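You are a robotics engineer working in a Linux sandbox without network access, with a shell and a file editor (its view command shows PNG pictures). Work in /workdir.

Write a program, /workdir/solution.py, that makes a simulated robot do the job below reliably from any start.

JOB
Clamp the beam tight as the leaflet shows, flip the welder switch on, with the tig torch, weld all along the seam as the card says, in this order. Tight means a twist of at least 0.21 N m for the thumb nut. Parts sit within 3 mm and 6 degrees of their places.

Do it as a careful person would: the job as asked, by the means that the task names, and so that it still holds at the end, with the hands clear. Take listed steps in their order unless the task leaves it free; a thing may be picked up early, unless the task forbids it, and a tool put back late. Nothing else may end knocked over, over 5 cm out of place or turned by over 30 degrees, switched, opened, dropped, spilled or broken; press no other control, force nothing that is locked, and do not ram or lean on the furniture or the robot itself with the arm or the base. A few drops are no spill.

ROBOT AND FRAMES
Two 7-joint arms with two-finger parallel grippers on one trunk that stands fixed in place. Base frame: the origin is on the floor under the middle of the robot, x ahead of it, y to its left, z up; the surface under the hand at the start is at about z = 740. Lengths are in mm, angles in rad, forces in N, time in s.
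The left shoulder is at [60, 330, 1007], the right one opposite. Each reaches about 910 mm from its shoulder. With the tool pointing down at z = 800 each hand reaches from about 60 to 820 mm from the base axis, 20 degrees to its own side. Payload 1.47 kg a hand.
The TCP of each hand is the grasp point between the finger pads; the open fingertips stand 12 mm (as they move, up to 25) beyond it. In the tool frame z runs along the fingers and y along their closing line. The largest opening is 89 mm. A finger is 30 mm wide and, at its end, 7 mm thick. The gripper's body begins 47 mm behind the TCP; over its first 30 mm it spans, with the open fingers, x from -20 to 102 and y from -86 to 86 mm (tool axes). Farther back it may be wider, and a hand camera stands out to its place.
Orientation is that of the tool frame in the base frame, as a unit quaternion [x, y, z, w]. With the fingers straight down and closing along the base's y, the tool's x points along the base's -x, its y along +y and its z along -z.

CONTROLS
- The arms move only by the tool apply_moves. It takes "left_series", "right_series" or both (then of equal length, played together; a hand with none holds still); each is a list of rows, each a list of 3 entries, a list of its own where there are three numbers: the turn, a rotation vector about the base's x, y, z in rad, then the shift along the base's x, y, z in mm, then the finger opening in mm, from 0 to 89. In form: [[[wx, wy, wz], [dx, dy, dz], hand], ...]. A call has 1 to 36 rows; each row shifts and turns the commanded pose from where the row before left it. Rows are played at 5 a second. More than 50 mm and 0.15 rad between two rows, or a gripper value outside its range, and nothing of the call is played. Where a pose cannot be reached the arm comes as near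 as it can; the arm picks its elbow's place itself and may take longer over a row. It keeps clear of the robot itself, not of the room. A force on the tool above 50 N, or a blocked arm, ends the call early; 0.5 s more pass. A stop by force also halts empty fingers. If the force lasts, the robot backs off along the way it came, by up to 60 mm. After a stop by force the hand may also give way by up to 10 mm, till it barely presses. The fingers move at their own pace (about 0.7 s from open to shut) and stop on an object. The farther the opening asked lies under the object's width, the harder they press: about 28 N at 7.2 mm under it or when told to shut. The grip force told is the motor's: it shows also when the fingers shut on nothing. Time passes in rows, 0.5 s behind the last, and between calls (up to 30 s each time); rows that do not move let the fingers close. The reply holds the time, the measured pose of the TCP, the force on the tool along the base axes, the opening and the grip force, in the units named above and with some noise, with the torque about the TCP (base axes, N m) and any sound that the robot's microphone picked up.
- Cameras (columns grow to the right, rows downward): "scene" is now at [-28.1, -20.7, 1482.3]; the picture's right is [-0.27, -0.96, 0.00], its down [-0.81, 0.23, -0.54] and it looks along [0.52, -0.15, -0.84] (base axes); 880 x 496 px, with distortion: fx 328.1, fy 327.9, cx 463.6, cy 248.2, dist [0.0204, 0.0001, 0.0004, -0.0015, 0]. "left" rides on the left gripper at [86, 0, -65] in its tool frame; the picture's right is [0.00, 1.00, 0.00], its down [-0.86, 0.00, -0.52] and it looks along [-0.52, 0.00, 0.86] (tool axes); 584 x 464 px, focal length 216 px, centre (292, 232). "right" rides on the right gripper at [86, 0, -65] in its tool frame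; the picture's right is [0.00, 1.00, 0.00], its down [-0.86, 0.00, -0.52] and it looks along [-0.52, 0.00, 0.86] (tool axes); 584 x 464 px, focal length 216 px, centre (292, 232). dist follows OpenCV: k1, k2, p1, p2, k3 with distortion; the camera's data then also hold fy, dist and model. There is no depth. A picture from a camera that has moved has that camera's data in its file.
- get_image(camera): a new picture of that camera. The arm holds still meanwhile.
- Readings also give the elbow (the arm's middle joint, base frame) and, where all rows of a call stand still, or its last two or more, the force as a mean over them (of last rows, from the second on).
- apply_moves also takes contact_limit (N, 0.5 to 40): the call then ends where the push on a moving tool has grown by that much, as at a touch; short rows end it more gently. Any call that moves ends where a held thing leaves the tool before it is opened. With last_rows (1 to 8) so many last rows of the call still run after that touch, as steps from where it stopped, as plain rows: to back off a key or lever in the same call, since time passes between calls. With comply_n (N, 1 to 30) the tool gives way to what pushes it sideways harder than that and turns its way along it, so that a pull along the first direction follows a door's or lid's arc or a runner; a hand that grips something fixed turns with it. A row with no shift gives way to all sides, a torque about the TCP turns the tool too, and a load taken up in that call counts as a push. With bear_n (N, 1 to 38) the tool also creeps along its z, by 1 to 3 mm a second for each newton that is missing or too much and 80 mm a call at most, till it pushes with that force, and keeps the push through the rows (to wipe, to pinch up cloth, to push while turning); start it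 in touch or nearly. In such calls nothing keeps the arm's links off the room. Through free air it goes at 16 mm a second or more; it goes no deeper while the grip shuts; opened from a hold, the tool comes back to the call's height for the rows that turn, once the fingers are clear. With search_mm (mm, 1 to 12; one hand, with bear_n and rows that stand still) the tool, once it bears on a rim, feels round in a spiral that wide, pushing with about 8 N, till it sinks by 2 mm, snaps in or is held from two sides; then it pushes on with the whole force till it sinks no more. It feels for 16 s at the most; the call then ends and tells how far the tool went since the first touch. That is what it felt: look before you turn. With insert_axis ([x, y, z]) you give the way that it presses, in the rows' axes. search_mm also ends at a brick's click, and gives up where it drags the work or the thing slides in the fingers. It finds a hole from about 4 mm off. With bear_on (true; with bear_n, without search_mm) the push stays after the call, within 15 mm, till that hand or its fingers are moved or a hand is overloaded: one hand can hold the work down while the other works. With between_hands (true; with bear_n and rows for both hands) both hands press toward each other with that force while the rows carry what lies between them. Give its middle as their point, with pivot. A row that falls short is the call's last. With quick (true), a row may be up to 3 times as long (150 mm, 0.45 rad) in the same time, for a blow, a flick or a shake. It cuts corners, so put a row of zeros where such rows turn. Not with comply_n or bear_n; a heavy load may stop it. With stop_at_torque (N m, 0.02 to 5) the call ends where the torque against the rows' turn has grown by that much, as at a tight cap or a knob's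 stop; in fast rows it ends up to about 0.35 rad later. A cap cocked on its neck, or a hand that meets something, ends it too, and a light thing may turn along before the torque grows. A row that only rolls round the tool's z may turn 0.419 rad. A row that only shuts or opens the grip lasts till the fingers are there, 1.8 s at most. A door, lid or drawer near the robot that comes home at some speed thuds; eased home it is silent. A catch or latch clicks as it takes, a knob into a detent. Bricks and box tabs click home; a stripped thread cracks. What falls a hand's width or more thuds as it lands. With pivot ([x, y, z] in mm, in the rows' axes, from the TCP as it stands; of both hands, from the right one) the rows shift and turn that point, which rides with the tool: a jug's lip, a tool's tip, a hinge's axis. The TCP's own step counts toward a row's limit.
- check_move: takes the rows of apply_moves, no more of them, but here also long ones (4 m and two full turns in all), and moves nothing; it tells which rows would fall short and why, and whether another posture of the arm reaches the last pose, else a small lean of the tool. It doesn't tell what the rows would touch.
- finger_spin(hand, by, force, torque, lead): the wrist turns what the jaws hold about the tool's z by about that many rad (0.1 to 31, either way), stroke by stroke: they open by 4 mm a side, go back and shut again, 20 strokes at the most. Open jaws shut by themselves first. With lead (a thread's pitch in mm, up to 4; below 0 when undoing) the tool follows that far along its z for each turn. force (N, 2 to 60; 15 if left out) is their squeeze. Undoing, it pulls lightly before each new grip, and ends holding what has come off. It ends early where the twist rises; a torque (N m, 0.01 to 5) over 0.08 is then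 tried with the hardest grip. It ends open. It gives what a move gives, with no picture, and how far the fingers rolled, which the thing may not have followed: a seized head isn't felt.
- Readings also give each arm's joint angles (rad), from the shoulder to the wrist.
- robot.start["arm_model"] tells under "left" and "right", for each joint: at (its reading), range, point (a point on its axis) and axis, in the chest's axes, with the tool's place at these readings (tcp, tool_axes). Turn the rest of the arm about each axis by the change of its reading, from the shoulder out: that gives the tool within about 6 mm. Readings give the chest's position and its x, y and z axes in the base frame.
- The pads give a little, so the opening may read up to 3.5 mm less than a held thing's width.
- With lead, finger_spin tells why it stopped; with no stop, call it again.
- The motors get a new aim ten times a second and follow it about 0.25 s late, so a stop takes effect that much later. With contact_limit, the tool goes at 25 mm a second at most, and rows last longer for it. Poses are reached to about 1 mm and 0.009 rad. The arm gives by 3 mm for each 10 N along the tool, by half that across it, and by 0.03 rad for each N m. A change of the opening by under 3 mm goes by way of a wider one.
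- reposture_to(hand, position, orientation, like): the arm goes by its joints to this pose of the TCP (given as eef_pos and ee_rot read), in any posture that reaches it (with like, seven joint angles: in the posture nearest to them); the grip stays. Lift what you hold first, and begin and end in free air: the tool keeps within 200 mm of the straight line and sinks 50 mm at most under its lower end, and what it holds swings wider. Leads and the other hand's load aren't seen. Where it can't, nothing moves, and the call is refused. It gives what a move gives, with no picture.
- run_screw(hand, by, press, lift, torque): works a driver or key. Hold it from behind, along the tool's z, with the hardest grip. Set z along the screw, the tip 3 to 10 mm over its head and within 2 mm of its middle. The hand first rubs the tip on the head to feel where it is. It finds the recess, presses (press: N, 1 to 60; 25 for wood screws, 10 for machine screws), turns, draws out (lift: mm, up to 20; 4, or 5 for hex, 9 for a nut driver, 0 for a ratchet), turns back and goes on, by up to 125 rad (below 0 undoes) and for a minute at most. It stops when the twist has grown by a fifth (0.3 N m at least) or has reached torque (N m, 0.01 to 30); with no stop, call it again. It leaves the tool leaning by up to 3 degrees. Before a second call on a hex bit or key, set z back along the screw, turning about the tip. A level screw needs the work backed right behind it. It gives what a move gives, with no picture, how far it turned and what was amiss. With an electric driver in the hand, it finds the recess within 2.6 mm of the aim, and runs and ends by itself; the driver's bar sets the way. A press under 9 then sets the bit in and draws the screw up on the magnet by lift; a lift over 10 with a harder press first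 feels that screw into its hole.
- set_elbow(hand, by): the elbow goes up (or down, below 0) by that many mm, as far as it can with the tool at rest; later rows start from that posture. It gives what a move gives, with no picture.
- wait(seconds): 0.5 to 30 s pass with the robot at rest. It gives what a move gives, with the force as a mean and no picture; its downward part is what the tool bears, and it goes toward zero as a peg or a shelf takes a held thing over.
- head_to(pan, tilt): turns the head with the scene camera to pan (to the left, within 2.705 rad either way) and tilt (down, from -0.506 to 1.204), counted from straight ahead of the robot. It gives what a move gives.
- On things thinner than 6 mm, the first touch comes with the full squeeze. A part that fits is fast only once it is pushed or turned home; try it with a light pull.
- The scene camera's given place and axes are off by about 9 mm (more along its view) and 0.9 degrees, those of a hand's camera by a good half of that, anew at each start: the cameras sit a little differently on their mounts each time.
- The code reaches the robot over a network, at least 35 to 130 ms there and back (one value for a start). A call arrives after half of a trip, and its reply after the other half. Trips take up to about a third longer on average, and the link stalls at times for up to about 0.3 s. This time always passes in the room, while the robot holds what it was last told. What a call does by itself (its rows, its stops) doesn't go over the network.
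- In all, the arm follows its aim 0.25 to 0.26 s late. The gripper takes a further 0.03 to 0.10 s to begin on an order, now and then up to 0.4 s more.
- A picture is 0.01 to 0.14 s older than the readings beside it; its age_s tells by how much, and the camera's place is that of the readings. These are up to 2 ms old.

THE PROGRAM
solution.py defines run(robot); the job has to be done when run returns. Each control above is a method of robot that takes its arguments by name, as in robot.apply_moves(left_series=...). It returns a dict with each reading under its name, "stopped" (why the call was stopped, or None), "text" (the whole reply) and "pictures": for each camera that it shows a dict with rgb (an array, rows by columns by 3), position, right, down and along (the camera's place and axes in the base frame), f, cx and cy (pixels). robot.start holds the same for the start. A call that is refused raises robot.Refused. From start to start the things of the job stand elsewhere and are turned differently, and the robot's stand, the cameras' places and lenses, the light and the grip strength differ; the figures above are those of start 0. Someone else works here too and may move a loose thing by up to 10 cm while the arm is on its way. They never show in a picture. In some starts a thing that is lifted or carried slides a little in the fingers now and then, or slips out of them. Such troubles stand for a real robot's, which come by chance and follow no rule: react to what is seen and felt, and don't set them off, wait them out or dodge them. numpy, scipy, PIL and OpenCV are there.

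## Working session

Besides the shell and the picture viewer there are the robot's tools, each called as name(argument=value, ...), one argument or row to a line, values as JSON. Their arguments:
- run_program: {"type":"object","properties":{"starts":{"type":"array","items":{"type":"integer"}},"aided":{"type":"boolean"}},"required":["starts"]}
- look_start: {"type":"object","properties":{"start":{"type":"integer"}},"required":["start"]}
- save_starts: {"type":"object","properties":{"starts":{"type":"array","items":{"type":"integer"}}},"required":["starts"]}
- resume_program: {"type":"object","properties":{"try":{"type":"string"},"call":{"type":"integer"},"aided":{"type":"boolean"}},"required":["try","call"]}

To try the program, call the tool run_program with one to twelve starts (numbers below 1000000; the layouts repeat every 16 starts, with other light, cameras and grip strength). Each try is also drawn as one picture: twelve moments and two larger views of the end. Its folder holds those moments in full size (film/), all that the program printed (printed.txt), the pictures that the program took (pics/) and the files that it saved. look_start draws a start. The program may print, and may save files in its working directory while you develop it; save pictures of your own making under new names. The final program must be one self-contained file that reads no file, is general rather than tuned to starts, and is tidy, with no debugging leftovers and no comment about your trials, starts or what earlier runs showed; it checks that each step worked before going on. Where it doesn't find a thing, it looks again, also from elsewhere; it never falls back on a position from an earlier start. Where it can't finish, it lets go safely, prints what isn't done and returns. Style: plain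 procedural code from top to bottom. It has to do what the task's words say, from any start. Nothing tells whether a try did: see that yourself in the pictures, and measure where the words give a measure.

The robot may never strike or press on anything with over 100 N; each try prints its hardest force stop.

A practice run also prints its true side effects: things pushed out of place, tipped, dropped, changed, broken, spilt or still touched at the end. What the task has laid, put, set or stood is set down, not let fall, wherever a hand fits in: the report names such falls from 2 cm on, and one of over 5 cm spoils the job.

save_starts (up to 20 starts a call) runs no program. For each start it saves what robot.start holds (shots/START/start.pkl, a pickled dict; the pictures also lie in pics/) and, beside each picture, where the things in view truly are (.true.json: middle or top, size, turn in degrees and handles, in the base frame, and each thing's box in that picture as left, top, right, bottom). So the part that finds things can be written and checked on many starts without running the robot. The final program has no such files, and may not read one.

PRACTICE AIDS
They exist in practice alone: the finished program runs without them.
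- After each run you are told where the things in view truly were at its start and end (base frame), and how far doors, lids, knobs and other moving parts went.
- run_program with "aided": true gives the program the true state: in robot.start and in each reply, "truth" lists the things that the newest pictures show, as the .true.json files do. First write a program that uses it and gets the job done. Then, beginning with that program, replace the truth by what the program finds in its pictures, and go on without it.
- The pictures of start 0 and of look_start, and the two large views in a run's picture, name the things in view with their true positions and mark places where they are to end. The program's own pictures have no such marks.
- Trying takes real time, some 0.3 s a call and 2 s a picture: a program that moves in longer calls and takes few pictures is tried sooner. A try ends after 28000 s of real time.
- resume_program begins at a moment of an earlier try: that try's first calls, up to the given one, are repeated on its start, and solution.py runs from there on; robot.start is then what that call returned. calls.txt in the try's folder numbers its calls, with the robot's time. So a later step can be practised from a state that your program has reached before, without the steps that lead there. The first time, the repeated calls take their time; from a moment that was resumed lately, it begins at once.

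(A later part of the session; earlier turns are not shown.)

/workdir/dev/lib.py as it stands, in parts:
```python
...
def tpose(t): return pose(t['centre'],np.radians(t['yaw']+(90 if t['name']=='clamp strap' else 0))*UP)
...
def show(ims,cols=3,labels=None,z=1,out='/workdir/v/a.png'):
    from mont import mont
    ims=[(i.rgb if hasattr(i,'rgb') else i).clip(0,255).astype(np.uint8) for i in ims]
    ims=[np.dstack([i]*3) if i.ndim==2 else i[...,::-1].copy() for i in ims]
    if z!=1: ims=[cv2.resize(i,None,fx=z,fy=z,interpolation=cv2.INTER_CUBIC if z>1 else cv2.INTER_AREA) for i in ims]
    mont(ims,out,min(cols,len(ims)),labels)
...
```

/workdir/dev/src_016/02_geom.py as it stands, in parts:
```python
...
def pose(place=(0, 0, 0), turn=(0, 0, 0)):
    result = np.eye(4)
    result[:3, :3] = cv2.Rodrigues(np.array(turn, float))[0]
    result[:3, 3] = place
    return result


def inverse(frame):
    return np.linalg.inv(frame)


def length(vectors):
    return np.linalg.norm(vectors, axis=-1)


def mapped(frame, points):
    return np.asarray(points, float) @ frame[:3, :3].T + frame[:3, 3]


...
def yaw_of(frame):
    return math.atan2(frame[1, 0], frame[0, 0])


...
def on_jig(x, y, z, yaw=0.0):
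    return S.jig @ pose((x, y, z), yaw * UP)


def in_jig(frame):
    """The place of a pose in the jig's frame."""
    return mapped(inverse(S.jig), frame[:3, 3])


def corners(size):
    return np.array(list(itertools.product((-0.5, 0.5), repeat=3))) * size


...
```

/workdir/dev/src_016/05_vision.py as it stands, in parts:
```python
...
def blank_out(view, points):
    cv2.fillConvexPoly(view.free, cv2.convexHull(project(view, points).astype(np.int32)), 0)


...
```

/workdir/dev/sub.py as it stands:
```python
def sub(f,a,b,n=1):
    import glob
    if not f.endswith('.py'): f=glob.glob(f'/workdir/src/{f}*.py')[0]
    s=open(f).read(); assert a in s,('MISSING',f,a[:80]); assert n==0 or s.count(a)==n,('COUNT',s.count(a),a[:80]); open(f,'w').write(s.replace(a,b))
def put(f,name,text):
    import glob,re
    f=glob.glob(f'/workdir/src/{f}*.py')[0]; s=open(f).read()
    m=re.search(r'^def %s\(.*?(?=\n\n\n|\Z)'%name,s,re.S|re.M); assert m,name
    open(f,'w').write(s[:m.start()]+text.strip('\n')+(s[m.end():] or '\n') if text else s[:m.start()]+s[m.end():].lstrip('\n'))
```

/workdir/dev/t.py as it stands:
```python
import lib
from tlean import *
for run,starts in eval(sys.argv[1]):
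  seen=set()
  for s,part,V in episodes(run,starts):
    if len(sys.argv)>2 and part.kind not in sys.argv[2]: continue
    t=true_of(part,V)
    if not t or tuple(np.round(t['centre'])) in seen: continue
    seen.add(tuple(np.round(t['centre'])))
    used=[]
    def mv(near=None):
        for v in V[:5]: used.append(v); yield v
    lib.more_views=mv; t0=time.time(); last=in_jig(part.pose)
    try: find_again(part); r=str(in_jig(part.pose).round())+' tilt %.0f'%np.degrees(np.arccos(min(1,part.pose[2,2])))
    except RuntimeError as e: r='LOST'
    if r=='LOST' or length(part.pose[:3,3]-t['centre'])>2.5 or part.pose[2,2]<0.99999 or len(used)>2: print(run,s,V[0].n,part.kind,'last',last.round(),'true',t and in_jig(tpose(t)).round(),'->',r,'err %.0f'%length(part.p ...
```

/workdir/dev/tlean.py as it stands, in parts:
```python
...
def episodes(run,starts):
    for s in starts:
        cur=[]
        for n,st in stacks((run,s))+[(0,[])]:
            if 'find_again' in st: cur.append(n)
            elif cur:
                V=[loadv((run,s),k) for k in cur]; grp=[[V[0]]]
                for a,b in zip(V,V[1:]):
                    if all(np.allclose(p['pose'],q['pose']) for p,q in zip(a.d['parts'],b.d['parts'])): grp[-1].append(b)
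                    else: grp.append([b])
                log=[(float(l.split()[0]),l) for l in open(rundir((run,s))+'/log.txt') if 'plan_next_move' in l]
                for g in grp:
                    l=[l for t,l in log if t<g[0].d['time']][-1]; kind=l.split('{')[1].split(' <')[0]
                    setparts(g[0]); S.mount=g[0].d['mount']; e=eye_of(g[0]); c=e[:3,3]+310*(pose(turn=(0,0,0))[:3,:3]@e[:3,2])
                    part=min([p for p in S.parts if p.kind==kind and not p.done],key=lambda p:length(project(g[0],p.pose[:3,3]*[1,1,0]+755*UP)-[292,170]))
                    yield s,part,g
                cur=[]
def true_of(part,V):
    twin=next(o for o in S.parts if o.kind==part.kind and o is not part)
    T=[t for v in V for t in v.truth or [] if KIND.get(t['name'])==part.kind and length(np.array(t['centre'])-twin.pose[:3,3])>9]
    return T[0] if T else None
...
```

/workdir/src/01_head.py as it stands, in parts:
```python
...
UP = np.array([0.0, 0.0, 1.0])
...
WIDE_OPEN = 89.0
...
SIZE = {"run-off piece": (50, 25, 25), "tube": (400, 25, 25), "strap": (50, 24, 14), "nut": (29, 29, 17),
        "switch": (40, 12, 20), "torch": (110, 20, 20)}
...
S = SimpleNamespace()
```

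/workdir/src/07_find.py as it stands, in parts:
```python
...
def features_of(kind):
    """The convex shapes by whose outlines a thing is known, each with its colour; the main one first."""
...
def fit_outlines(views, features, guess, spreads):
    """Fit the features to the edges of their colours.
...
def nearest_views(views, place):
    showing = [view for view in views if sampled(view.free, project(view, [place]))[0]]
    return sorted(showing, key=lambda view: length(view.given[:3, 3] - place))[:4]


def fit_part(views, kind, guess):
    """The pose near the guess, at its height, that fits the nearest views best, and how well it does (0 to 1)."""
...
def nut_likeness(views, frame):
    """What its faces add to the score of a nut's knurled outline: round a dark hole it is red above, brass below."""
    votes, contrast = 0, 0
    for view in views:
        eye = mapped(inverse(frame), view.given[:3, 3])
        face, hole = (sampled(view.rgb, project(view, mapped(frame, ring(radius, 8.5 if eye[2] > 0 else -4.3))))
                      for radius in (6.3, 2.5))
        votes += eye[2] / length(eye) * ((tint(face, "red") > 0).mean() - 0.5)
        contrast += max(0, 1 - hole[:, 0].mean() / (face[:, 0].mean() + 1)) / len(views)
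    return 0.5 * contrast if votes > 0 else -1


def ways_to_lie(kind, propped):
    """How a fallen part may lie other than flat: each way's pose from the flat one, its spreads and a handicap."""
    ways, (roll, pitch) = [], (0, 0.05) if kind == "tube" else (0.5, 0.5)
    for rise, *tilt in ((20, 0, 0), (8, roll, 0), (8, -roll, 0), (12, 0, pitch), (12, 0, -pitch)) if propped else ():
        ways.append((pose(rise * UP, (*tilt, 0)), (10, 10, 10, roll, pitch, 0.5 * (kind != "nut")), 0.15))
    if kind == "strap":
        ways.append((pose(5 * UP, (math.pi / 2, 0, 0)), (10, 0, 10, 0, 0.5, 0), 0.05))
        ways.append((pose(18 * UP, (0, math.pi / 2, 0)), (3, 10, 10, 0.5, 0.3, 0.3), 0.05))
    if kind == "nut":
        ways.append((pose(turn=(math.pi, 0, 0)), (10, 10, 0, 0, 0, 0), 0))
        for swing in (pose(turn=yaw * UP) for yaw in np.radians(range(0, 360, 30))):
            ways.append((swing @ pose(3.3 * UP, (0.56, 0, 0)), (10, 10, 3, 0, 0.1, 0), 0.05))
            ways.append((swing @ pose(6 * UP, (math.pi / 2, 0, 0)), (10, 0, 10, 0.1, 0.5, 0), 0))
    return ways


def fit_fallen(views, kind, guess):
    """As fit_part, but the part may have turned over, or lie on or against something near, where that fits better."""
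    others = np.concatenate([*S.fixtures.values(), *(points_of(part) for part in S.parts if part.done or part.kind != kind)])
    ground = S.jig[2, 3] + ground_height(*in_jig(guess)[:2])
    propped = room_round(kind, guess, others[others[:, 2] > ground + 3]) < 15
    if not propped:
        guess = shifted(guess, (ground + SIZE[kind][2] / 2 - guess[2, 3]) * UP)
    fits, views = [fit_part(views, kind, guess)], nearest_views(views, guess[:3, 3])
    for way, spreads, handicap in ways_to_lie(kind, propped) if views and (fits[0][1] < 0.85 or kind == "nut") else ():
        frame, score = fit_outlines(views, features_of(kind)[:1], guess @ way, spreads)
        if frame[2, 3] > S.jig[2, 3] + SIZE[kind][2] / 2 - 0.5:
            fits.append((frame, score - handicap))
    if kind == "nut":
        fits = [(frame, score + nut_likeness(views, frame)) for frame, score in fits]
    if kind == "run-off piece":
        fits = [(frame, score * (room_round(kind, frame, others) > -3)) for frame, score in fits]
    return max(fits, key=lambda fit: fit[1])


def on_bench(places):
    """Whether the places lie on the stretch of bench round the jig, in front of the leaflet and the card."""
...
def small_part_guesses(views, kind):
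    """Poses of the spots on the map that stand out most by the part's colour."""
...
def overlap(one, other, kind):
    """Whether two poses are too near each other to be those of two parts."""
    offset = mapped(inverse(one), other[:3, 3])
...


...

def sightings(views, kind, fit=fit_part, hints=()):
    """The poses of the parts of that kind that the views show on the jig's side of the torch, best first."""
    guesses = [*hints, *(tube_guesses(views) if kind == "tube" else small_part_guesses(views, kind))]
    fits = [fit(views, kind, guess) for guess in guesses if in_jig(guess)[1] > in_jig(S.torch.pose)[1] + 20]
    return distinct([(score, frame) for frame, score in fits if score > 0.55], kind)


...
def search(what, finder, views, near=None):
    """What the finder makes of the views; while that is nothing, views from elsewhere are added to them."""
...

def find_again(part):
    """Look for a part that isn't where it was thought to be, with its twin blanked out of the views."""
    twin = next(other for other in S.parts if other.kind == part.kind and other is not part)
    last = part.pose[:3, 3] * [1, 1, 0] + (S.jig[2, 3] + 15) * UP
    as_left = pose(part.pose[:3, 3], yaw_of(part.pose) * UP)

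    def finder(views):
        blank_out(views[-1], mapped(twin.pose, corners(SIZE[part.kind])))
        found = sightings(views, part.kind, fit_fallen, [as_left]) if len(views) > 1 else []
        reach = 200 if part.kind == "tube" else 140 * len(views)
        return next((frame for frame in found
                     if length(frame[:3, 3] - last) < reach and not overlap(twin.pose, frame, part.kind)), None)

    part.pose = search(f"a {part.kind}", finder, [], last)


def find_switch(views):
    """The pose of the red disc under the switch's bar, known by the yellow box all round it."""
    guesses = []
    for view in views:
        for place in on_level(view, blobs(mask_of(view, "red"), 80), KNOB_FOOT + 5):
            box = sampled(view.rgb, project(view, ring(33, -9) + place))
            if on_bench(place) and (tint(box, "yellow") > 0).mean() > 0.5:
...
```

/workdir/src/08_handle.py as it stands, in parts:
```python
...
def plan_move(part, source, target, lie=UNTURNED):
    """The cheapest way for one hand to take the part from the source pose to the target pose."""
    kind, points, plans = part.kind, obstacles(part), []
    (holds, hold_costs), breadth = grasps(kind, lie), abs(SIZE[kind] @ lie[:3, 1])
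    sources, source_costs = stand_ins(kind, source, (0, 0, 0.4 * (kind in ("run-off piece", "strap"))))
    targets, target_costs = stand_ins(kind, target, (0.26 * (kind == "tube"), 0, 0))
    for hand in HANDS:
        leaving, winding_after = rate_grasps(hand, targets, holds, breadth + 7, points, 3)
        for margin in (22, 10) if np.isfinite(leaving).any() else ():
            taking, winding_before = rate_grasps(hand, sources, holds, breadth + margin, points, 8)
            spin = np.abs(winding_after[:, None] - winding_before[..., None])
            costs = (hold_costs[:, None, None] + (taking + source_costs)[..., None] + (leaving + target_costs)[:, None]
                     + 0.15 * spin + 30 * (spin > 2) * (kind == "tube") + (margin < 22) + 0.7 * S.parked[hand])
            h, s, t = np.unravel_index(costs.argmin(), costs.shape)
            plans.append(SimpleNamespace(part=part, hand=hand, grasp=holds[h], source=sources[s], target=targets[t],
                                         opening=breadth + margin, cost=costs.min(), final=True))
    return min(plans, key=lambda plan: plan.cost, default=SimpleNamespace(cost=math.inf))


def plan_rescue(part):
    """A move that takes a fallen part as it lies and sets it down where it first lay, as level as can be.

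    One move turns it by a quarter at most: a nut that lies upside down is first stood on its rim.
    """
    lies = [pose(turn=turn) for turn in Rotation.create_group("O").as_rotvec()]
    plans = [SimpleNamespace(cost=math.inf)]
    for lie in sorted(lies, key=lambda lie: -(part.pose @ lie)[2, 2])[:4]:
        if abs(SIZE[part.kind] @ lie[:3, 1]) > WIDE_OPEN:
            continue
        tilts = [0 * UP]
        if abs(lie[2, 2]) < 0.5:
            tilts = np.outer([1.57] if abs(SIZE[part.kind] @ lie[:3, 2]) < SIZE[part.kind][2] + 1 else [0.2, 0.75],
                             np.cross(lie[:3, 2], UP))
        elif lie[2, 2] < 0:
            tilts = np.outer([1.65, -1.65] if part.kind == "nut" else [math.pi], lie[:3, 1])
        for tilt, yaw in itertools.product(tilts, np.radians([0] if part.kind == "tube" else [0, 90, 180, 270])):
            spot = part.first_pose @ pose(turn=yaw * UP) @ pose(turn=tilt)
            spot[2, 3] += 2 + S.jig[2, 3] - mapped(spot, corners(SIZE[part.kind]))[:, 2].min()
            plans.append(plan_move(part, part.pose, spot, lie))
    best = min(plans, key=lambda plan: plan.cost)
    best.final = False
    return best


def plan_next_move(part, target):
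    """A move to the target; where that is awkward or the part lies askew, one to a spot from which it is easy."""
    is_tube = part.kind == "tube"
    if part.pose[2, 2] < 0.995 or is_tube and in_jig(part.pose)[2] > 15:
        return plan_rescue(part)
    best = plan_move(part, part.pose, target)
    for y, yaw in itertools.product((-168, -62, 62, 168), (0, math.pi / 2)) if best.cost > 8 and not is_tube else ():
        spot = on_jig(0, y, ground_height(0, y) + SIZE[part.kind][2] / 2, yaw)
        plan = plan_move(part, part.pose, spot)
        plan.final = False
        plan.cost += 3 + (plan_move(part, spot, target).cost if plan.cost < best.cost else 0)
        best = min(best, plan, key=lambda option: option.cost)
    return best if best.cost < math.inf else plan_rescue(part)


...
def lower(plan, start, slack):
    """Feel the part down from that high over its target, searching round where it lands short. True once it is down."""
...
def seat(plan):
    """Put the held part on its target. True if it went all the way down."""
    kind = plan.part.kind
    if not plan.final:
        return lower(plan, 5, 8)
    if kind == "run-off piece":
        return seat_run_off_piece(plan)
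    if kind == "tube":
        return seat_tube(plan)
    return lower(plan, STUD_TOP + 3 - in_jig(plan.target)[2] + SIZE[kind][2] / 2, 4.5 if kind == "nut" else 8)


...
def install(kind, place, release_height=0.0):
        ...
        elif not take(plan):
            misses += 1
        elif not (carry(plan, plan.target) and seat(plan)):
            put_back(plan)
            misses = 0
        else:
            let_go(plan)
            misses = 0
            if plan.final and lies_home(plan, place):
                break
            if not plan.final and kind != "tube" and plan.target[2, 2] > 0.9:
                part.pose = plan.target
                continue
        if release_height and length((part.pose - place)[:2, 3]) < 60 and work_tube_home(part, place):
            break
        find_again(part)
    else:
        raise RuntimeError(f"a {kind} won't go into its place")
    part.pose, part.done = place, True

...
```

```bash
cd /workdir/dev; python3 - <<'E'
from sub import *
sub('07','(10, 10, 3, 0, 0.1, 0), 0.05)','(10, 10, 3, 0, 0.1, 0), 0.12)')
sub('07','def sightings(views, kind, fit=fit_part, hints=()):','def sightings(views, kind, fit=fit_part, hints=(), least=0.55):')
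sub('07','for frame, score in fits if score > 0.55], kind)','for frame, score in fits if score > least], kind)')
put('07','find_again','''
def find_again(part):
    """Look for a part that isn't where it was thought to be, with its twin blanked out of the views.

    With each view it may lie farther off; and where its colour gives it away, its outline may fit worse.
    """
    kind = part.kind
    twin = next(other for other in S.parts if other.kind == kind and other is not part)
    last = part.pose[:3, 3] * [1, 1, 0] + (S.jig[2, 3] + 15) * UP
    as_left = pose(part.pose[:3, 3], yaw_of(part.pose) * UP)

    def finder(views):
        blank_out(views[-1], mapped(twin.pose, corners(SIZE[kind])))
        reach = 200 if kind == "tube" else 140 * len(views)
        least = max(0.25, 0.7 - 0.1 * len(views)) if kind in ("strap", "nut") else 0.55
        for frame in sightings(views, kind, fit_fallen, [as_left], least) if len(views) > 1 else ():
            if length(frame[:3, 3] - last) < reach and not overlap(twin.pose, frame, kind):
                return frame
        return None

    part.pose = search(f"a {kind}", finder, [], last)
''')
put('08','plan_rescue','''
def tilts_left(kind, lie):
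    """The tilts at which a part that was taken in that lie can be set down, as the hand turns it by a quarter at most.

    From these it falls flat, save that a nut which lies upside down is first stood on its rim.
    """
    if lie[2, 2] > 0.5 or kind in ("run-off piece", "tube"):
        return [inverse(lie)]
    if lie[2, 2] > -0.5:
        return [pose(turn=angle * np.cross(lie[:3, 2], UP)) for angle in ((0.1, 0.3) if kind == "nut" else (0.2, 0.75))]
    return [pose(turn=angle * lie[:3, 1]) for angle in ((1.65, -1.65) if kind == "nut" else (math.pi,))]


def plan_rescue(part):
    """A move that takes a fallen part as it lies and sets it down where it first lay."""
    size, plans = SIZE[part.kind], []
    lies = [pose(turn=turn) for turn in Rotation.create_group("O").as_rotvec()]
    for lie in sorted(lies, key=lambda lie: -(part.pose @ lie)[2, 2])[:4]:
        tilts = tilts_left(part.kind, lie) if abs(size @ lie[:3, 1]) < WIDE_OPEN else []
        for tilt, quarters in itertools.product(tilts, range(1 if part.kind == "tube" else 4)):
            spot = part.first_pose @ pose(turn=quarters * math.pi / 2 * UP) @ tilt
            spot[2, 3] += 3 + S.jig[2, 3] - mapped(spot, corners(size))[:, 2].min()
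            plans.append(plan_move(part, part.pose, spot, lie))
    best = min(plans, key=lambda plan: plan.cost)
    best.final = False
    return best
''')
sub('08','''            if not plan.final and kind != "tube" and plan.target[2, 2] > 0.9:
''','''            if not plan.final and abs(in_jig(plan.target)[0]) < 1e-3:
''')
E
cat > t2.py <<'E'
import lib
from tlean import *
for run,s0,n0 in eval(sys.argv[1]):
  for s,part,V in episodes(run,[s0]):
    if V[0].n!=n0: continue
    t=true_of(part,V); T=tpose(t)
    lib.more_views=lambda near=None: iter(V)
    try: find_again(part)
    except RuntimeError: print(s,n0,'LOST'); break
    if not hasattr(part,'first_pose'): part.first_pose=on_jig(0,400,SIZE[part.kind][2]/2)
    t0=time.time(); p=plan_rescue(part)
    lean=lambda f: round(np.degrees(np.arccos(-f[2,2].clip(-1,1))))
    print(run,s,n0,part.kind,in_jig(T).round(),in_jig(part.pose).round(),part.pose[2,:3],'cost %.1f'%p.cost,*((p.hand,'open',round(p.opening),'lean',lean(p.source@p.grasp),lean(p.target@p.grasp),'left',180-lean(p.target)) if p.cost<1e9 else ()),'%.0fs'%(time.time()-t0),flush=True)
    break
E
python3 t2.py '[(22,1,30),(22,13,37),(22,0,43),(22,0,45),(22,2,45),(22,5,44),(21,9,24),(21,9,26),(21,7,22),(21,6,27)]' > /tmp/a.txt &  python3 t2.py '[(22,3,54),(22,3,57),(22,6,43),(22,9,69),(22,9,84),(22,9,96),(22,5,64),(22,5,74),(21,3,40),(21,10,46),(21,11,55)]'; wait; cat /tmp/a.txt
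```

```text
22 3 54 nut [-204.  212.    8.] [-204.  212.    8.] [ 0.  0. -1.] cost inf 2s
22 3 57 nut [-196.  251.   14.] [-196.  251.   14.] [-0.    1.    0.01] cost 1.9 left open 51 lean 35 53 left 17 2s
22 6 43 nut [-22. 399.  14.] [-22. 399.  14.] [-0.    1.    0.01] cost 2.0 left open 51 lean 35 53 left 17 2s
22 9 69 nut [ 38. 318.  14.] [ 38. 317.  14.] [-0.01  1.    0.03] cost 1.3 left open 51 lean 18 53 left 17 2s
22 9 84 nut [  3. 287.   8.] [  2. 288.   8.] [0. 0. 1.] cost 0.0 left open 51 lean 0 0 left 0 4s
22 9 96 nut [ 13. 419.   8.] [ 13. 419.   8.] [0. 0. 1.] cost 0.0 left open 51 lean 0 0 left 0 2s
22 5 64 nut [ 98. 493.  12.] [ 98. 492.   8.] [0. 0. 1.] cost 0.0 left open 51 lean 0 0 left 0 3s
22 5 74 nut [-87. 100.  12.] [-88. 101.   8.] [0. 0. 1.] cost 1.9 left open 51 lean 20 20 left 0 4s
21 3 40 nut [-34.  86.  26.] [-33.  86.  26.] [-0.03  1.    0.07] cost 8.9 left open 39 lean 46 33 left 17 2s
21 10 46 nut [-28.  34.  26.] [-28.  33.  26.] [ 0.  1. -0.] cost 11.9 left open 39 lean 20 53 left 17 2s
21 11 55 nut [233. -86.  14.] [232. -85.  14.] [-0.03  0.99  0.1 ] cost inf 2s
22 1 30 strap [37. 17. 37.] [33. 21. 37.] [-0.97  0.18 -0.19] cost 0.7 left open 36 lean 11 48 left 43 7s
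22 13 37 strap [43. 22. 39.] [45. 23. 42.] [-0.57  0.67  0.48] cost 8.4 right open 72 lean 15 17 left 43 8s
22 0 43 strap [-91.  41.  19.] [-94.  43.  12.] [0. 1. 0.] cost 0.6 right open 72 lean 10 37 left 43 8s
22 0 45 strap [-107.   68.   12.] [-108.   68.   12.] [-0.  1.  0.] cost 0.3 left open 36 lean 0 47 left 43 8s
22 2 45 strap [-118.  279.   12.] [-118.  279.   12.] [0. 1. 0.] cost 0.2 left open 36 lean 0 47 left 43 7s
22 5 44 strap [-94. 141.  13.] [-94. 141.  14.] [0.27 0.04 0.96] cost 0.7 left open 46 lean 5 20 left 0 8s
21 9 24 run-off piece [-82.  57.  20.] [-84.  57.  21.] [0.03 0.69 0.73] cost 6.4 right open 60 lean 4 40 left 0 4s
21 9 26 run-off piece [-85.  71.  12.] [-87.  70.  15.] [ 0.02 -0.36  0.93] cost 4.5 left open 72 lean 19 40 left 0 5s
21 7 22 run-off piece [  19. -213.   34.] [  19. -214.   34.] [ 0.47 -0.01  0.88] cost 0.9 right open 47 lean 8 20 left 0 3s
21 6 27 tube [-8.  7. 37.] [-8. 10. 35.] [-0.05 -0.    1.  ] cost 0.8 left open 47 lean 3 0 left 0 1s
```

```bash
cd /workdir/dev; python3 - <<'E'
from sub import *
sub('08','spot[2, 3] += 3 + S.jig','spot[2, 3] += 5 + S.jig')
sub('08','cost=costs.min(), final=True)','cost=costs.min(), purpose="seat")')
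sub('08','''    best.final = False
    return best''','''    best.purpose = "rescue"
    return best''')
sub('08','plan.final = False','plan.purpose = "regrasp"')
sub('08','''    if not plan.final:
        return lower(plan, 5, 8)''','''    if plan.purpose != "seat":
        return lower(plan, 5, 8)''')
sub('08','if plan.final and lies_home','if plan.purpose == "seat" and lies_home')
sub('08','if not plan.final and abs(in_jig(plan.target)[0]) < 1e-3:','if plan.purpose == "regrasp":')
E
grep -n "final" ../src/*.py
cat > t3.py <<'E'
import lib
from tlean import *
for run,starts in ((22,[3,4,5,6,7,9,10,11]),(21,[3,10]),(15,[1])):
  seen=set()
  for s,part,V in episodes(run,starts):
    t=true_of(part,V)
    if part.kind!='nut' or not t or tuple(np.round(t['centre'])) in seen: continue
    seen.add(tuple(np.round(t['centre'])))
    T=tpose(t); kind='nut'; views=V[:2]
    G=[g for g in small_part_guesses(views,kind) if length((g-T)[:2,3])<30]
    if not G: continue
    f,sc=fit_fallen(views,kind,G[0])
    if f[2,2]<0.5: continue
    vs=nearest_views(views,f[:3,3]); f0,s0=fit_part(views,kind,G[0]); l0=nut_likeness(vs,f0)
    F=[fit_outlines(vs,features_of(kind)[:1],G[0]@w,sp) for w,sp,h in ways_to_lie(kind,False) if 0.5<w[2,2]]
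    F=[fit_outlines(vs,features_of(kind),G[0]@w,sp) for w,sp,h in ways_to_lie(kind,False) if 0.5<w[2,2]]
    f1,s1=max(F,key=lambda x:x[1]+nut_likeness(vs,x[0])); l1=nut_likeness(vs,f1)
    print(run,s,V[0].n,in_jig(T).round(),'flat %.2f+%.2f tilted %.2f+%.2f  diff %.2f'%(s0,l0,s1,l1,s1+l1-s0-l0),'dz %.1f'%(f1-f0)[2,3])
E
python3 t3.py; python3 t2.py '[(22,3,54),(22,5,61),(21,7,48),(22,9,90)]'
```

```text
22 3 59 [-196.  275.    8.] flat 0.83+0.35 tilted 0.94+0.24  diff -0.00 dz 4.9
22 3 67 [-100.  430.    8.] flat 0.80+0.34 tilted 0.90+0.25  diff -0.00 dz 4.1
22 4 46 [  0. 121.  45.] flat 0.93+0.37 tilted 0.92+0.15  diff -0.23 dz -0.2
22 4 54 [-80. 400.   8.] flat 0.81+0.34 tilted 0.96+0.15  diff -0.03 dz 5.0
22 4 58 [-95. 421.   8.] flat 0.80+0.34 tilted 0.95+0.22  diff 0.02 dz 4.9
22 4 62 [-93. 404.   8.] flat 0.83+0.35 tilted 0.96+0.19  diff -0.03 dz 4.3
22 5 56 [ 82. 417.   8.] flat 0.81+0.34 tilted 0.93+0.22  diff 0.00 dz 3.8
22 5 64 [ 98. 493.  12.] flat 0.97+0.03 tilted 0.91+0.23  diff 0.14 dz 3.9
22 5 74 [-87. 100.  12.] flat 0.78+0.00 tilted 0.74+0.16  diff 0.13 dz 3.4
22 5 82 [-84. 100.  12.] flat 0.82+0.12 tilted 0.96+0.28  diff 0.30 dz 3.1
22 5 90 [-83. 100.  11.] flat 0.86+0.19 tilted 0.95+0.26  diff 0.17 dz 2.8
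22 6 45 [-23. 424.   8.] flat 0.76+0.34 tilted 0.95+0.21  diff 0.07 dz 4.1
22 6 51 [-65. 102.  20.] flat 0.92+0.35 tilted 0.79+0.27  diff -0.21 dz 2.7
22 7 44 [101. 282.   8.] flat 0.94+0.30 tilted 0.89+0.17  diff -0.18 dz 0.1
22 7 49 [ 30. 453.   8.] flat 0.94+0.31 tilted 0.84+0.18  diff -0.23 dz 1.1
22 9 71 [ 38. 343.   8.] flat 0.77+0.33 tilted 0.91+0.22  diff 0.02 dz 4.3
22 9 75 [ 39. 305.   8.] flat 0.79+0.35 tilted 0.99+0.20  diff 0.05 dz 4.7
22 9 79 [ 27. 304.   8.] flat 0.79+0.36 tilted 0.97+0.20  diff 0.03 dz 5.5
22 9 84 [  3. 287.   8.] flat 0.79+0.33 tilted 1.00+0.22  diff 0.10 dz 4.8
22 9 96 [ 13. 419.   8.] flat 0.74+0.32 tilted 0.93+0.23  diff 0.10 dz 4.4
22 10 44 [190.  29.   8.] flat 0.85+0.36 tilted 0.83+0.25  diff -0.14 dz -0.9
22 10 49 [ 17. 200.  45.] flat 0.93+0.40 tilted 0.76+0.17  diff -0.39 dz 0.5
22 11 60 [ 44. 148.  20.] flat 0.84+0.31 tilted 0.84+0.20  diff -0.12 dz 0.7
22 11 68 [ 63. 170.  20.] flat 0.84+0.37 tilted 0.94+0.22  diff -0.05 dz 4.9
22 11 73 [-70. 203.  20.] flat 0.58+0.19 tilted 0.83+0.17  diff 0.23 dz 8.1
21 3 60 [-51.  56.  20.] flat 0.80+0.35 tilted 0.88+0.22  diff -0.06 dz 5.1
21 10 41 [118.  40.   8.] flat 0.94+0.38 tilted 0.84+0.22  diff -0.26 dz 2.3
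15 1 42 [111. 119.   8.] flat 0.92+0.36 tilted 0.84+0.19  diff -0.25 dz 0.9
15 1 45 [100. 187.   8.] flat 0.89+0.37 tilted 0.83+0.29  diff -0.14 dz 3.2
22 3 54 nut [-204.  212.    8.] [-204.  212.    8.] [ 0.  0. -1.] cost 2.7 left open 51 lean 30 55 left 95 4s
22 5 61 nut [-175.   53.    8.] [-175.   54.    8.] [ 0.  0. -1.] cost 1.9 left open 51 lean 30 55 left 95 4s
21 7 48 nut [41. 57. 20.] [41. 58. 20.] [ 0.  0. -1.] cost 10.7 left open 51 lean 30 55 left 95 10s
22 9 90 nut [-2. 10. 45.] [-2. 10. 46.] [ 0.  0. -1.] cost 3.7 left open 51 lean 30 55 left 95 8s
```

```bash
cd /workdir/dev; python3 - <<'E'
from sub import *
sub('07','return 0.5 * contrast if','return 1.3 * contrast ** 2 if')
sub('07','(10, 10, 3, 0, 0.1, 0), 0.12)','(10, 10, 3, 0, 0.1, 0), 0.05)')
E
python3 t.py '[(22,[3,4,5,6,7,9,10,11])]' nut > /tmp/a.txt & python3 t.py '[(21,[3,6,7,10,11]),(15,[1])]' nut; wait; cat /tmp/a.txt
```

```text
21 3 40 nut last [43.  1. 83.] true [-34.  86.  26.] -> [-33.  86.  26.] tilt 86 err 1 2 0.9s
21 3 48 nut last [-34.  87.  26.] true [-48.  83.  26.] -> [-48.  84.  26.] tilt 86 err 1 2 0.9s
21 3 65 nut last [-76. 232.  47.] true [-99. 306.   8.] -> [-99. 306.   8.] tilt 180 err 1 2 1.0s
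21 3 69 nut last [-39.  -1.  58.] true [-42.  -1.  60.] -> [-42.  -1.  58.] tilt 180 err 2 2 0.6s
21 3 73 nut last [-41.   0.  58.] true [-43.   0.  60.] -> [-43.   1.  58.] tilt 180 err 2 2 0.6s
21 3 88 nut last [-100.  406.   45.] true [-52. 375.   8.] -> [-52. 375.   8.] tilt 180 err 1 2 0.9s
21 3 92 nut last [-39.  -0.  58.] true [-42.   0.  59.] -> [-42.   0.  58.] tilt 180 err 1 2 0.6s
21 3 101 nut last [-67. 177.  46.] true [-88. 312.   8.] -> [-88. 312.   8.] tilt 180 err 1 2 1.0s
21 6 50 nut last [ 19. 142.  56.] true [  6. 282.  14.] -> [  6. 282.  14.] tilt 86 err 1 2 0.5s
21 7 48 nut last [42. -0. 85.] true [41. 57. 20.] -> [41. 58. 20.] tilt 180 err 1 2 0.6s
21 7 61 nut last [44.  0. 60.] true [42. -0. 59.] -> [41.  0. 60.] tilt 180 err 1 2 0.6s
21 7 85 nut last [45.  0. 60.] true [42.  1. 59.] -> [41.  1. 60.] tilt 180 err 1 2 0.6s
21 7 94 nut last [43. -0. 59.] true [41. -0. 59.] -> [41. -0. 59.] tilt 180 err 1 2 0.6s
21 10 46 nut last [-43.   1.  84.] true [-28.  34.  26.] -> [-28.  33.  26.] tilt 90 err 1 2 0.6s
21 11 55 nut last [41. -1. 85.] true [233. -86.  14.] -> [232. -85.  14.] tilt 84 err 1 2 0.5s
15 1 50 nut last [-41.  -0.  84.] true [-415.   -6. -732.] -> LOST err 898 5 1.9s
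22 3 54 nut last [-17.  61.  63.] true [-204.  212.    8.] -> [144. 255.  14.] tilt 90 err 351 2 0.6s
22 3 57 nut last [-194.  248.   20.] true [-196.  251.   14.] -> [-196.  251.   14.] tilt 90 err 1 2 0.6s
22 3 64 nut last [-71. 203.  46.] true [-90. 356.   8.] -> [-89. 356.   8.] tilt 180 err 1 2 0.9s
22 4 51 nut last [-55. 111.  54.] true [-158.  249.    8.] -> [-158.  249.    8.] tilt 180 err 1 2 0.5s
22 5 50 nut last [ 55. 113.  54.] true [ 95. 284.   8.] -> [ 95. 284.   8.] tilt 180 err 1 2 0.7s
22 5 53 nut last [ 85. 384.  55.] true [ 88. 325.   8.] -> [ 88. 325.   8.] tilt 180 err 1 2 0.7s
22 5 61 nut last [-42.   1.  86.] true [-175.   53.    8.] -> [-175.   54.    8.] tilt 180 err 1 2 0.5s
22 5 64 nut last [100. 486.  26.] true [ 98. 493.  12.] -> [ 99. 493.  13.] tilt 32 err 1 2 0.7s
22 5 68 nut last [-37.  -1.  71.] true [-23.  -1.  65.] -> [-23.   2.  52.] tilt 92 err 14 2 0.6s
22 5 70 nut last [-23.   2.  52.] true [-82. 100.  13.] -> [-84. 100.  14.] tilt 92 err 3 2 0.6s
22 5 74 nut last [-81. 100.  13.] true [-87. 100.  12.] -> [-86. 100.  10.] tilt 32 err 2 2 0.6s
22 5 82 nut last [-88. 101.   8.] true [-84. 100.  12.] -> [-83. 100.  12.] tilt 32 err 1 2 0.6s
22 5 90 nut last [-85. 100.   8.] true [-83. 100.  11.] -> [-84. 100.  11.] tilt 32 err 1 2 0.6s
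22 6 40 nut last [42.  1. 84.] true [158. 159.   8.] -> [157. 159.   8.] tilt 180 err 1 2 0.5s
22 6 43 nut last [-21. 397.  20.] true [-22. 399.  14.] -> [-22. 399.  14.] tilt 89 err 1 2 0.5s
22 9 66 nut last [41. 57. 79.] true [156. 194.   8.] -> [156. 193.   8.] tilt 180 err 1 2 0.5s
22 9 69 nut last [ 35. 315.  20.] true [ 38. 318.  14.] -> [ 38. 317.  14.] tilt 88 err 1 2 0.5s
22 9 90 nut last [-41.   1.  83.] true [-2. 10. 45.] -> [-2. 10. 46.] tilt 180 err 1 2 0.6s
22 11 73 nut last [-52.  83.  59.] true [-70. 203.  20.] -> [-70. 204.  20.] tilt 4 err 2 2 0.5s
```

```bash
cd /workdir/dev; cat > t3.py <<'E'
import lib
from tlean import *
for s,part,V in episodes(22,[3]):
    if V[0].n!=54: continue
    twin = next(other for other in S.parts if other.kind == part.kind and other is not part)
    for v in V: blank_out(v, mapped(twin.pose, corners(SIZE[part.kind])))
    for g in small_part_guesses(V[:2],'nut'):
        f,sc=fit_fallen(V[:2],'nut',g); print(in_jig(g).round(),in_jig(f).round(),sc,len(nearest_views(V[:2],g[:3,3])))
    print([in_jig(p.pose).round() for p in S.parts if p.kind=='nut'])
    show(V[:2],2)
E
python3 t3.py
```

```text
[-198.  207.    8.] [-204.  212.    8.] 0.6885245901639344 2
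[144. 255.   8.] [144. 255.  14.] 1.2999999523162842 1
[array([-101.,  405.,    8.]), array([-17.,  61.,  63.])]
```

View /workdir/v/a.png

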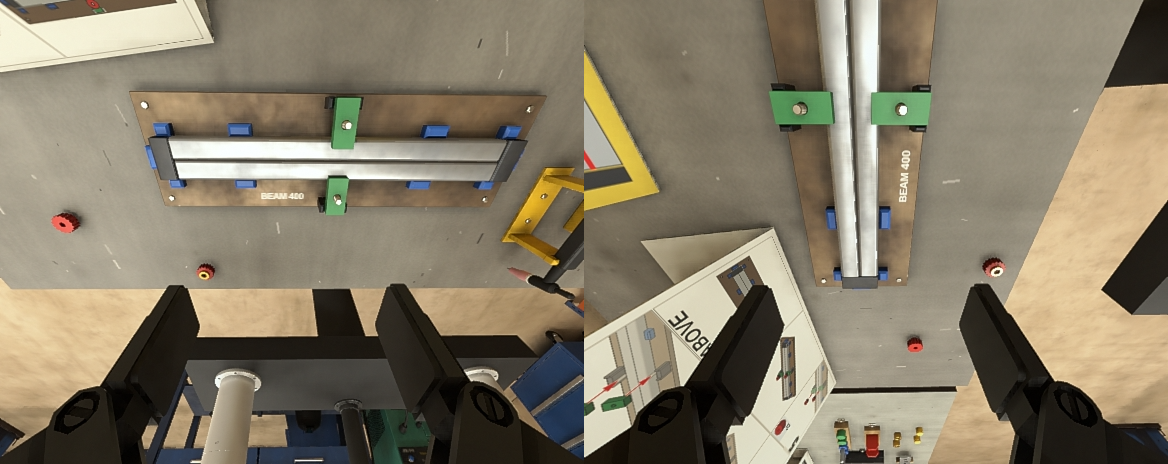

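```bash
cd /workdir/dev; python3 - <<'E'
from sub import *
sub('07','return 1.3 * contrast ** 2 if votes > 0 else -1','return 1 + 1.7 * contrast ** 2 if votes > 0 else 0')
sub('07','"""What its faces add to the score of a nut\'s knurled outline: round a dark hole it is red above, brass below."""','"""A factor for the score of a nut\'s outline, from its faces: round a dark hole it is red above, brass below."""')
sub('07','score + nut_likeness(views, frame)','score * nut_likeness(views, frame)')
sub('07','''    return max(fits, key=lambda fit: fit[1])


def on_bench''','''    frame, score = max(fits, key=lambda fit: fit[1])
    return frame, score if len(views) > 1 else 0.65 * score


def on_bench''')
E
python3 t.py '[(22,[0,1,2,3,4,5,6,7,9,10,11,13])]' 'nut,run-off piece,tube' | grep -v "tilt 180 err 1" > /tmp/a.txt & python3 t.py '[(21,[0,1,2,3,4,5,6,7,9,10,11,13]),(15,[0,1,2,4,6,9,10,11])]' 'nut,run-off piece,tube'| grep -v "tilt 180 err 1"; wait; cat /tmp/a.txt
```

```text
21 0 18 run-off piece last [-69. -52.  64.] true [-136.   43.   12.] -> LOST err 127 2 1.4s
21 0 53 tube last [12.  0. 68.] true [-86. -16.  16.] -> [-119.  -72.   12.] tilt 0 err 65 4 1.7s
21 0 69 tube last [-127.  -72.   12.] true [-95. -16.  12.] -> [-127.  -71.   12.] tilt 0 err 64 2 0.4s
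21 0 75 tube last [-134.  -68.   12.] true [-94. -16.  12.] -> [-135.  -68.   12.] tilt 0 err 66 2 0.4s
21 0 77 tube last [-135.  -68.   12.] true [-93. -16.  12.] -> [-135.  -68.   12.] tilt 0 err 66 2 0.4s
21 3 40 nut last [43.  1. 83.] true [-34.  86.  26.] -> [-33.  86.  26.] tilt 86 err 1 2 0.9s
21 3 48 nut last [-34.  87.  26.] true [-48.  83.  26.] -> [-48.  84.  26.] tilt 86 err 1 2 0.9s
21 3 69 nut last [-39.  -1.  58.] true [-42.  -1.  60.] -> [-42.  -1.  58.] tilt 180 err 2 2 0.6s
21 3 73 nut last [-41.   0.  58.] true [-43.   0.  60.] -> [-43.   1.  58.] tilt 180 err 2 2 0.6s
21 5 21 run-off piece last [ 3. 49. 50.] true [  5. 189.  24.] -> LOST err 142 2 1.4s
21 6 27 tube last [13.  1. 67.] true [-8.  7. 37.] -> [-8. 10. 35.] tilt 3 err 4 2 0.6s
21 6 50 nut last [ 19. 142.  56.] true [  6. 282.  14.] -> [  6. 282.  14.] tilt 86 err 1 2 0.5s
21 7 22 run-off piece last [  -7. -214.   31.] true [  19. -213.   34.] -> [  19. -214.   34.] tilt 28 err 0 2 1.4s
21 7 32 tube last [13.  0. 67.] true [-10.  -0.  28.] -> [-4.  1. 24.] tilt 0 err 7 2 0.6s
21 9 18 run-off piece last [ -40. -104.   49.] true [-83.  57.  18.] -> [-88.  62.  12.] tilt 0 err 9 2 1.4s
21 9 24 run-off piece last [-83.  58.  21.] true [-82.  57.  20.] -> [-84.  57.  21.] tilt 43 err 2 2 1.3s
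21 9 26 run-off piece last [-84.  57.  22.] true [-85.  71.  12.] -> [-87.  70.  15.] tilt 21 err 4 2 1.4s
21 9 34 run-off piece last [-86.  70.  16.] true [-85.  45.  12.] -> [-86.  44.  17.] tilt 16 err 5 2 1.4s
21 9 42 run-off piece last [-87.  45.  12.] true [-85.  76.  12.] -> [-87.  46.  12.] tilt 0 err 30 2 1.3s
21 10 46 nut last [-43.   1.  84.] true [-28.  34.  26.] -> [-28.  33.  26.] tilt 90 err 1 2 0.6s
21 11 55 nut last [41. -1. 85.] true [233. -86.  14.] -> [232. -85.  14.] tilt 84 err 1 3 1.0s
21 13 18 run-off piece last [-65.  14.  89.] true [-96. 141.  26.] -> [-96. 141.  25.] tilt 37 err 1 2 1.5s
21 13 28 tube last [12.  1. 68.] true [-15. -19.  33.] -> [-16. -17.  24.] tilt 0 err 9 2 0.5s
15 0 18 run-off piece last [-80. -25.  64.] true [-138.   99.   24.] -> [-138.  100.   21.] tilt 27 err 3 2 1.3s
15 1 50 nut last [-41.  -0.  84.] true [-415.   -6. -732.] -> LOST err 898 5 1.8s
15 4 27 tube last [13. -0. 66.] true [-8.  5. 37.] -> [-9.  6. 35.] tilt 4 err 3 2 0.6s
15 6 29 tube last [-13.  -1.  87.] true [-13.  -5.  41.] -> [-13.  -3.  24.] tilt 0 err 17 2 0.5s
15 9 29 tube last [-11.  -1.  89.] true [-16. -11.  41.] -> LOST err 49 5 2.8s
15 10 30 tube last [15.  1. 66.] true [-59.  16.  54.] -> [-61.  18.  50.] tilt 1 err 4 2 0.7s
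15 10 34 tube last [-12.  -0.  86.] true [-16.  -1.  29.] -> [-22.   8.  24.] tilt 0 err 12 2 0.5s
15 10 36 tube last [-22.   8.  24.] true [-16.  -1.  30.] -> [-23.   8.  24.] tilt 0 err 13 2 0.7s
22 0 23 run-off piece last [  2. 214.  50.] true [ 26. 293.  12.] -> [ 26. 293.  12.] tilt 0 err 1 3 3.5s
22 0 30 tube last [-13.  -1.  88.] true [-15.  -4.  40.] -> [-13.  -3.  24.] tilt 0 err 16 2 0.5s
22 0 32 tube last [-13.  -3.  24.] true [-15.  -2.  40.] -> [-8. -1. 41.] tilt 4 err 7 2 0.6s
22 2 27 tube last [13. -1. 66.] true [-64.   4.  55.] -> [-66.  24.  50.] tilt 1 err 21 2 0.6s
22 3 18 run-off piece last [   1. -213.   50.] true [   1. -208.   24.] -> LOST err 27 5 6.9s
22 3 37 tube last [13. -0. 66.] true [ 11. -23.  38.] -> [ 10. -19.  38.] tilt 5 err 4 2 0.6s
22 3 57 nut last [-194.  248.   20.] true [-196.  251.   14.] -> [-196.  251.   14.] tilt 90 err 1 2 0.6s
22 5 34 tube last [-12.  -0.  87.] true [-66.  -0.  55.] -> [-67.   0.  52.] tilt 1 err 3 2 0.5s
22 5 64 nut last [100. 486.  26.] true [ 98. 493.  12.] -> [ 99. 493.  13.] tilt 32 err 1 2 0.7s
22 5 68 nut last [-37.  -1.  71.] true [-23.  -1.  65.] -> [-23.   2.  52.] tilt 92 err 14 2 0.6s
22 5 70 nut last [-23.   2.  52.] true [-82. 100.  13.] -> [-84. 100.  14.] tilt 92 err 3 2 0.5s
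22 5 74 nut last [-81. 100.  13.] true [-87. 100.  12.] -> [-86. 100.  10.] tilt 32 err 2 2 0.6s
22 5 82 nut last [-88. 101.   8.] true [-84. 100.  12.] -> [-83. 100.  12.] tilt 32 err 0 2 0.6s
22 5 90 nut last [-85. 100.   8.] true [-83. 100.  11.] -> [-84. 100.  11.] tilt 32 err 1 2 0.6s
22 6 43 nut last [-21. 397.  20.] true [-22. 399.  14.] -> [-22. 399.  14.] tilt 89 err 1 2 0.5s
22 7 18 run-off piece last [  -1. -214.   48.] true [  -9. -113.   32.] -> [  -9. -113.   31.] tilt 17 err 1 2 1.4s
22 9 18 run-off piece last [ -20. -159.   50.] true [-64. -38.  24.] -> [-64. -37.  24.] tilt 0 err 1 3 3.3s
22 9 27 run-off piece last [-63. -37.  24.] true [-48. -63.  24.] -> LOST err 30 5 7.8s
22 9 43 tube last [14. -1. 66.] true [-62.  -9.  55.] -> [-63.  45.  51.] tilt 1 err 54 2 0.6s
22 9 69 nut last [ 35. 315.  20.] true [ 38. 318.  14.] -> [ 38. 317.  14.] tilt 88 err 1 2 0.5s
22 10 27 tube last [14. -0. 68.] true [-11.   0.  28.] -> [-5.  2. 24.] tilt 0 err 7 2 0.7s
22 11 73 nut last [-52.  83.  59.] true [-70. 203.  20.] -> [-70. 204.  20.] tilt 4 err 2 2 0.5s
22 13 30 tube last [11. -0. 70.] true [-5. -7. 37.] -> [-5. -6. 33.] tilt 3 err 4 2 0.6s
```

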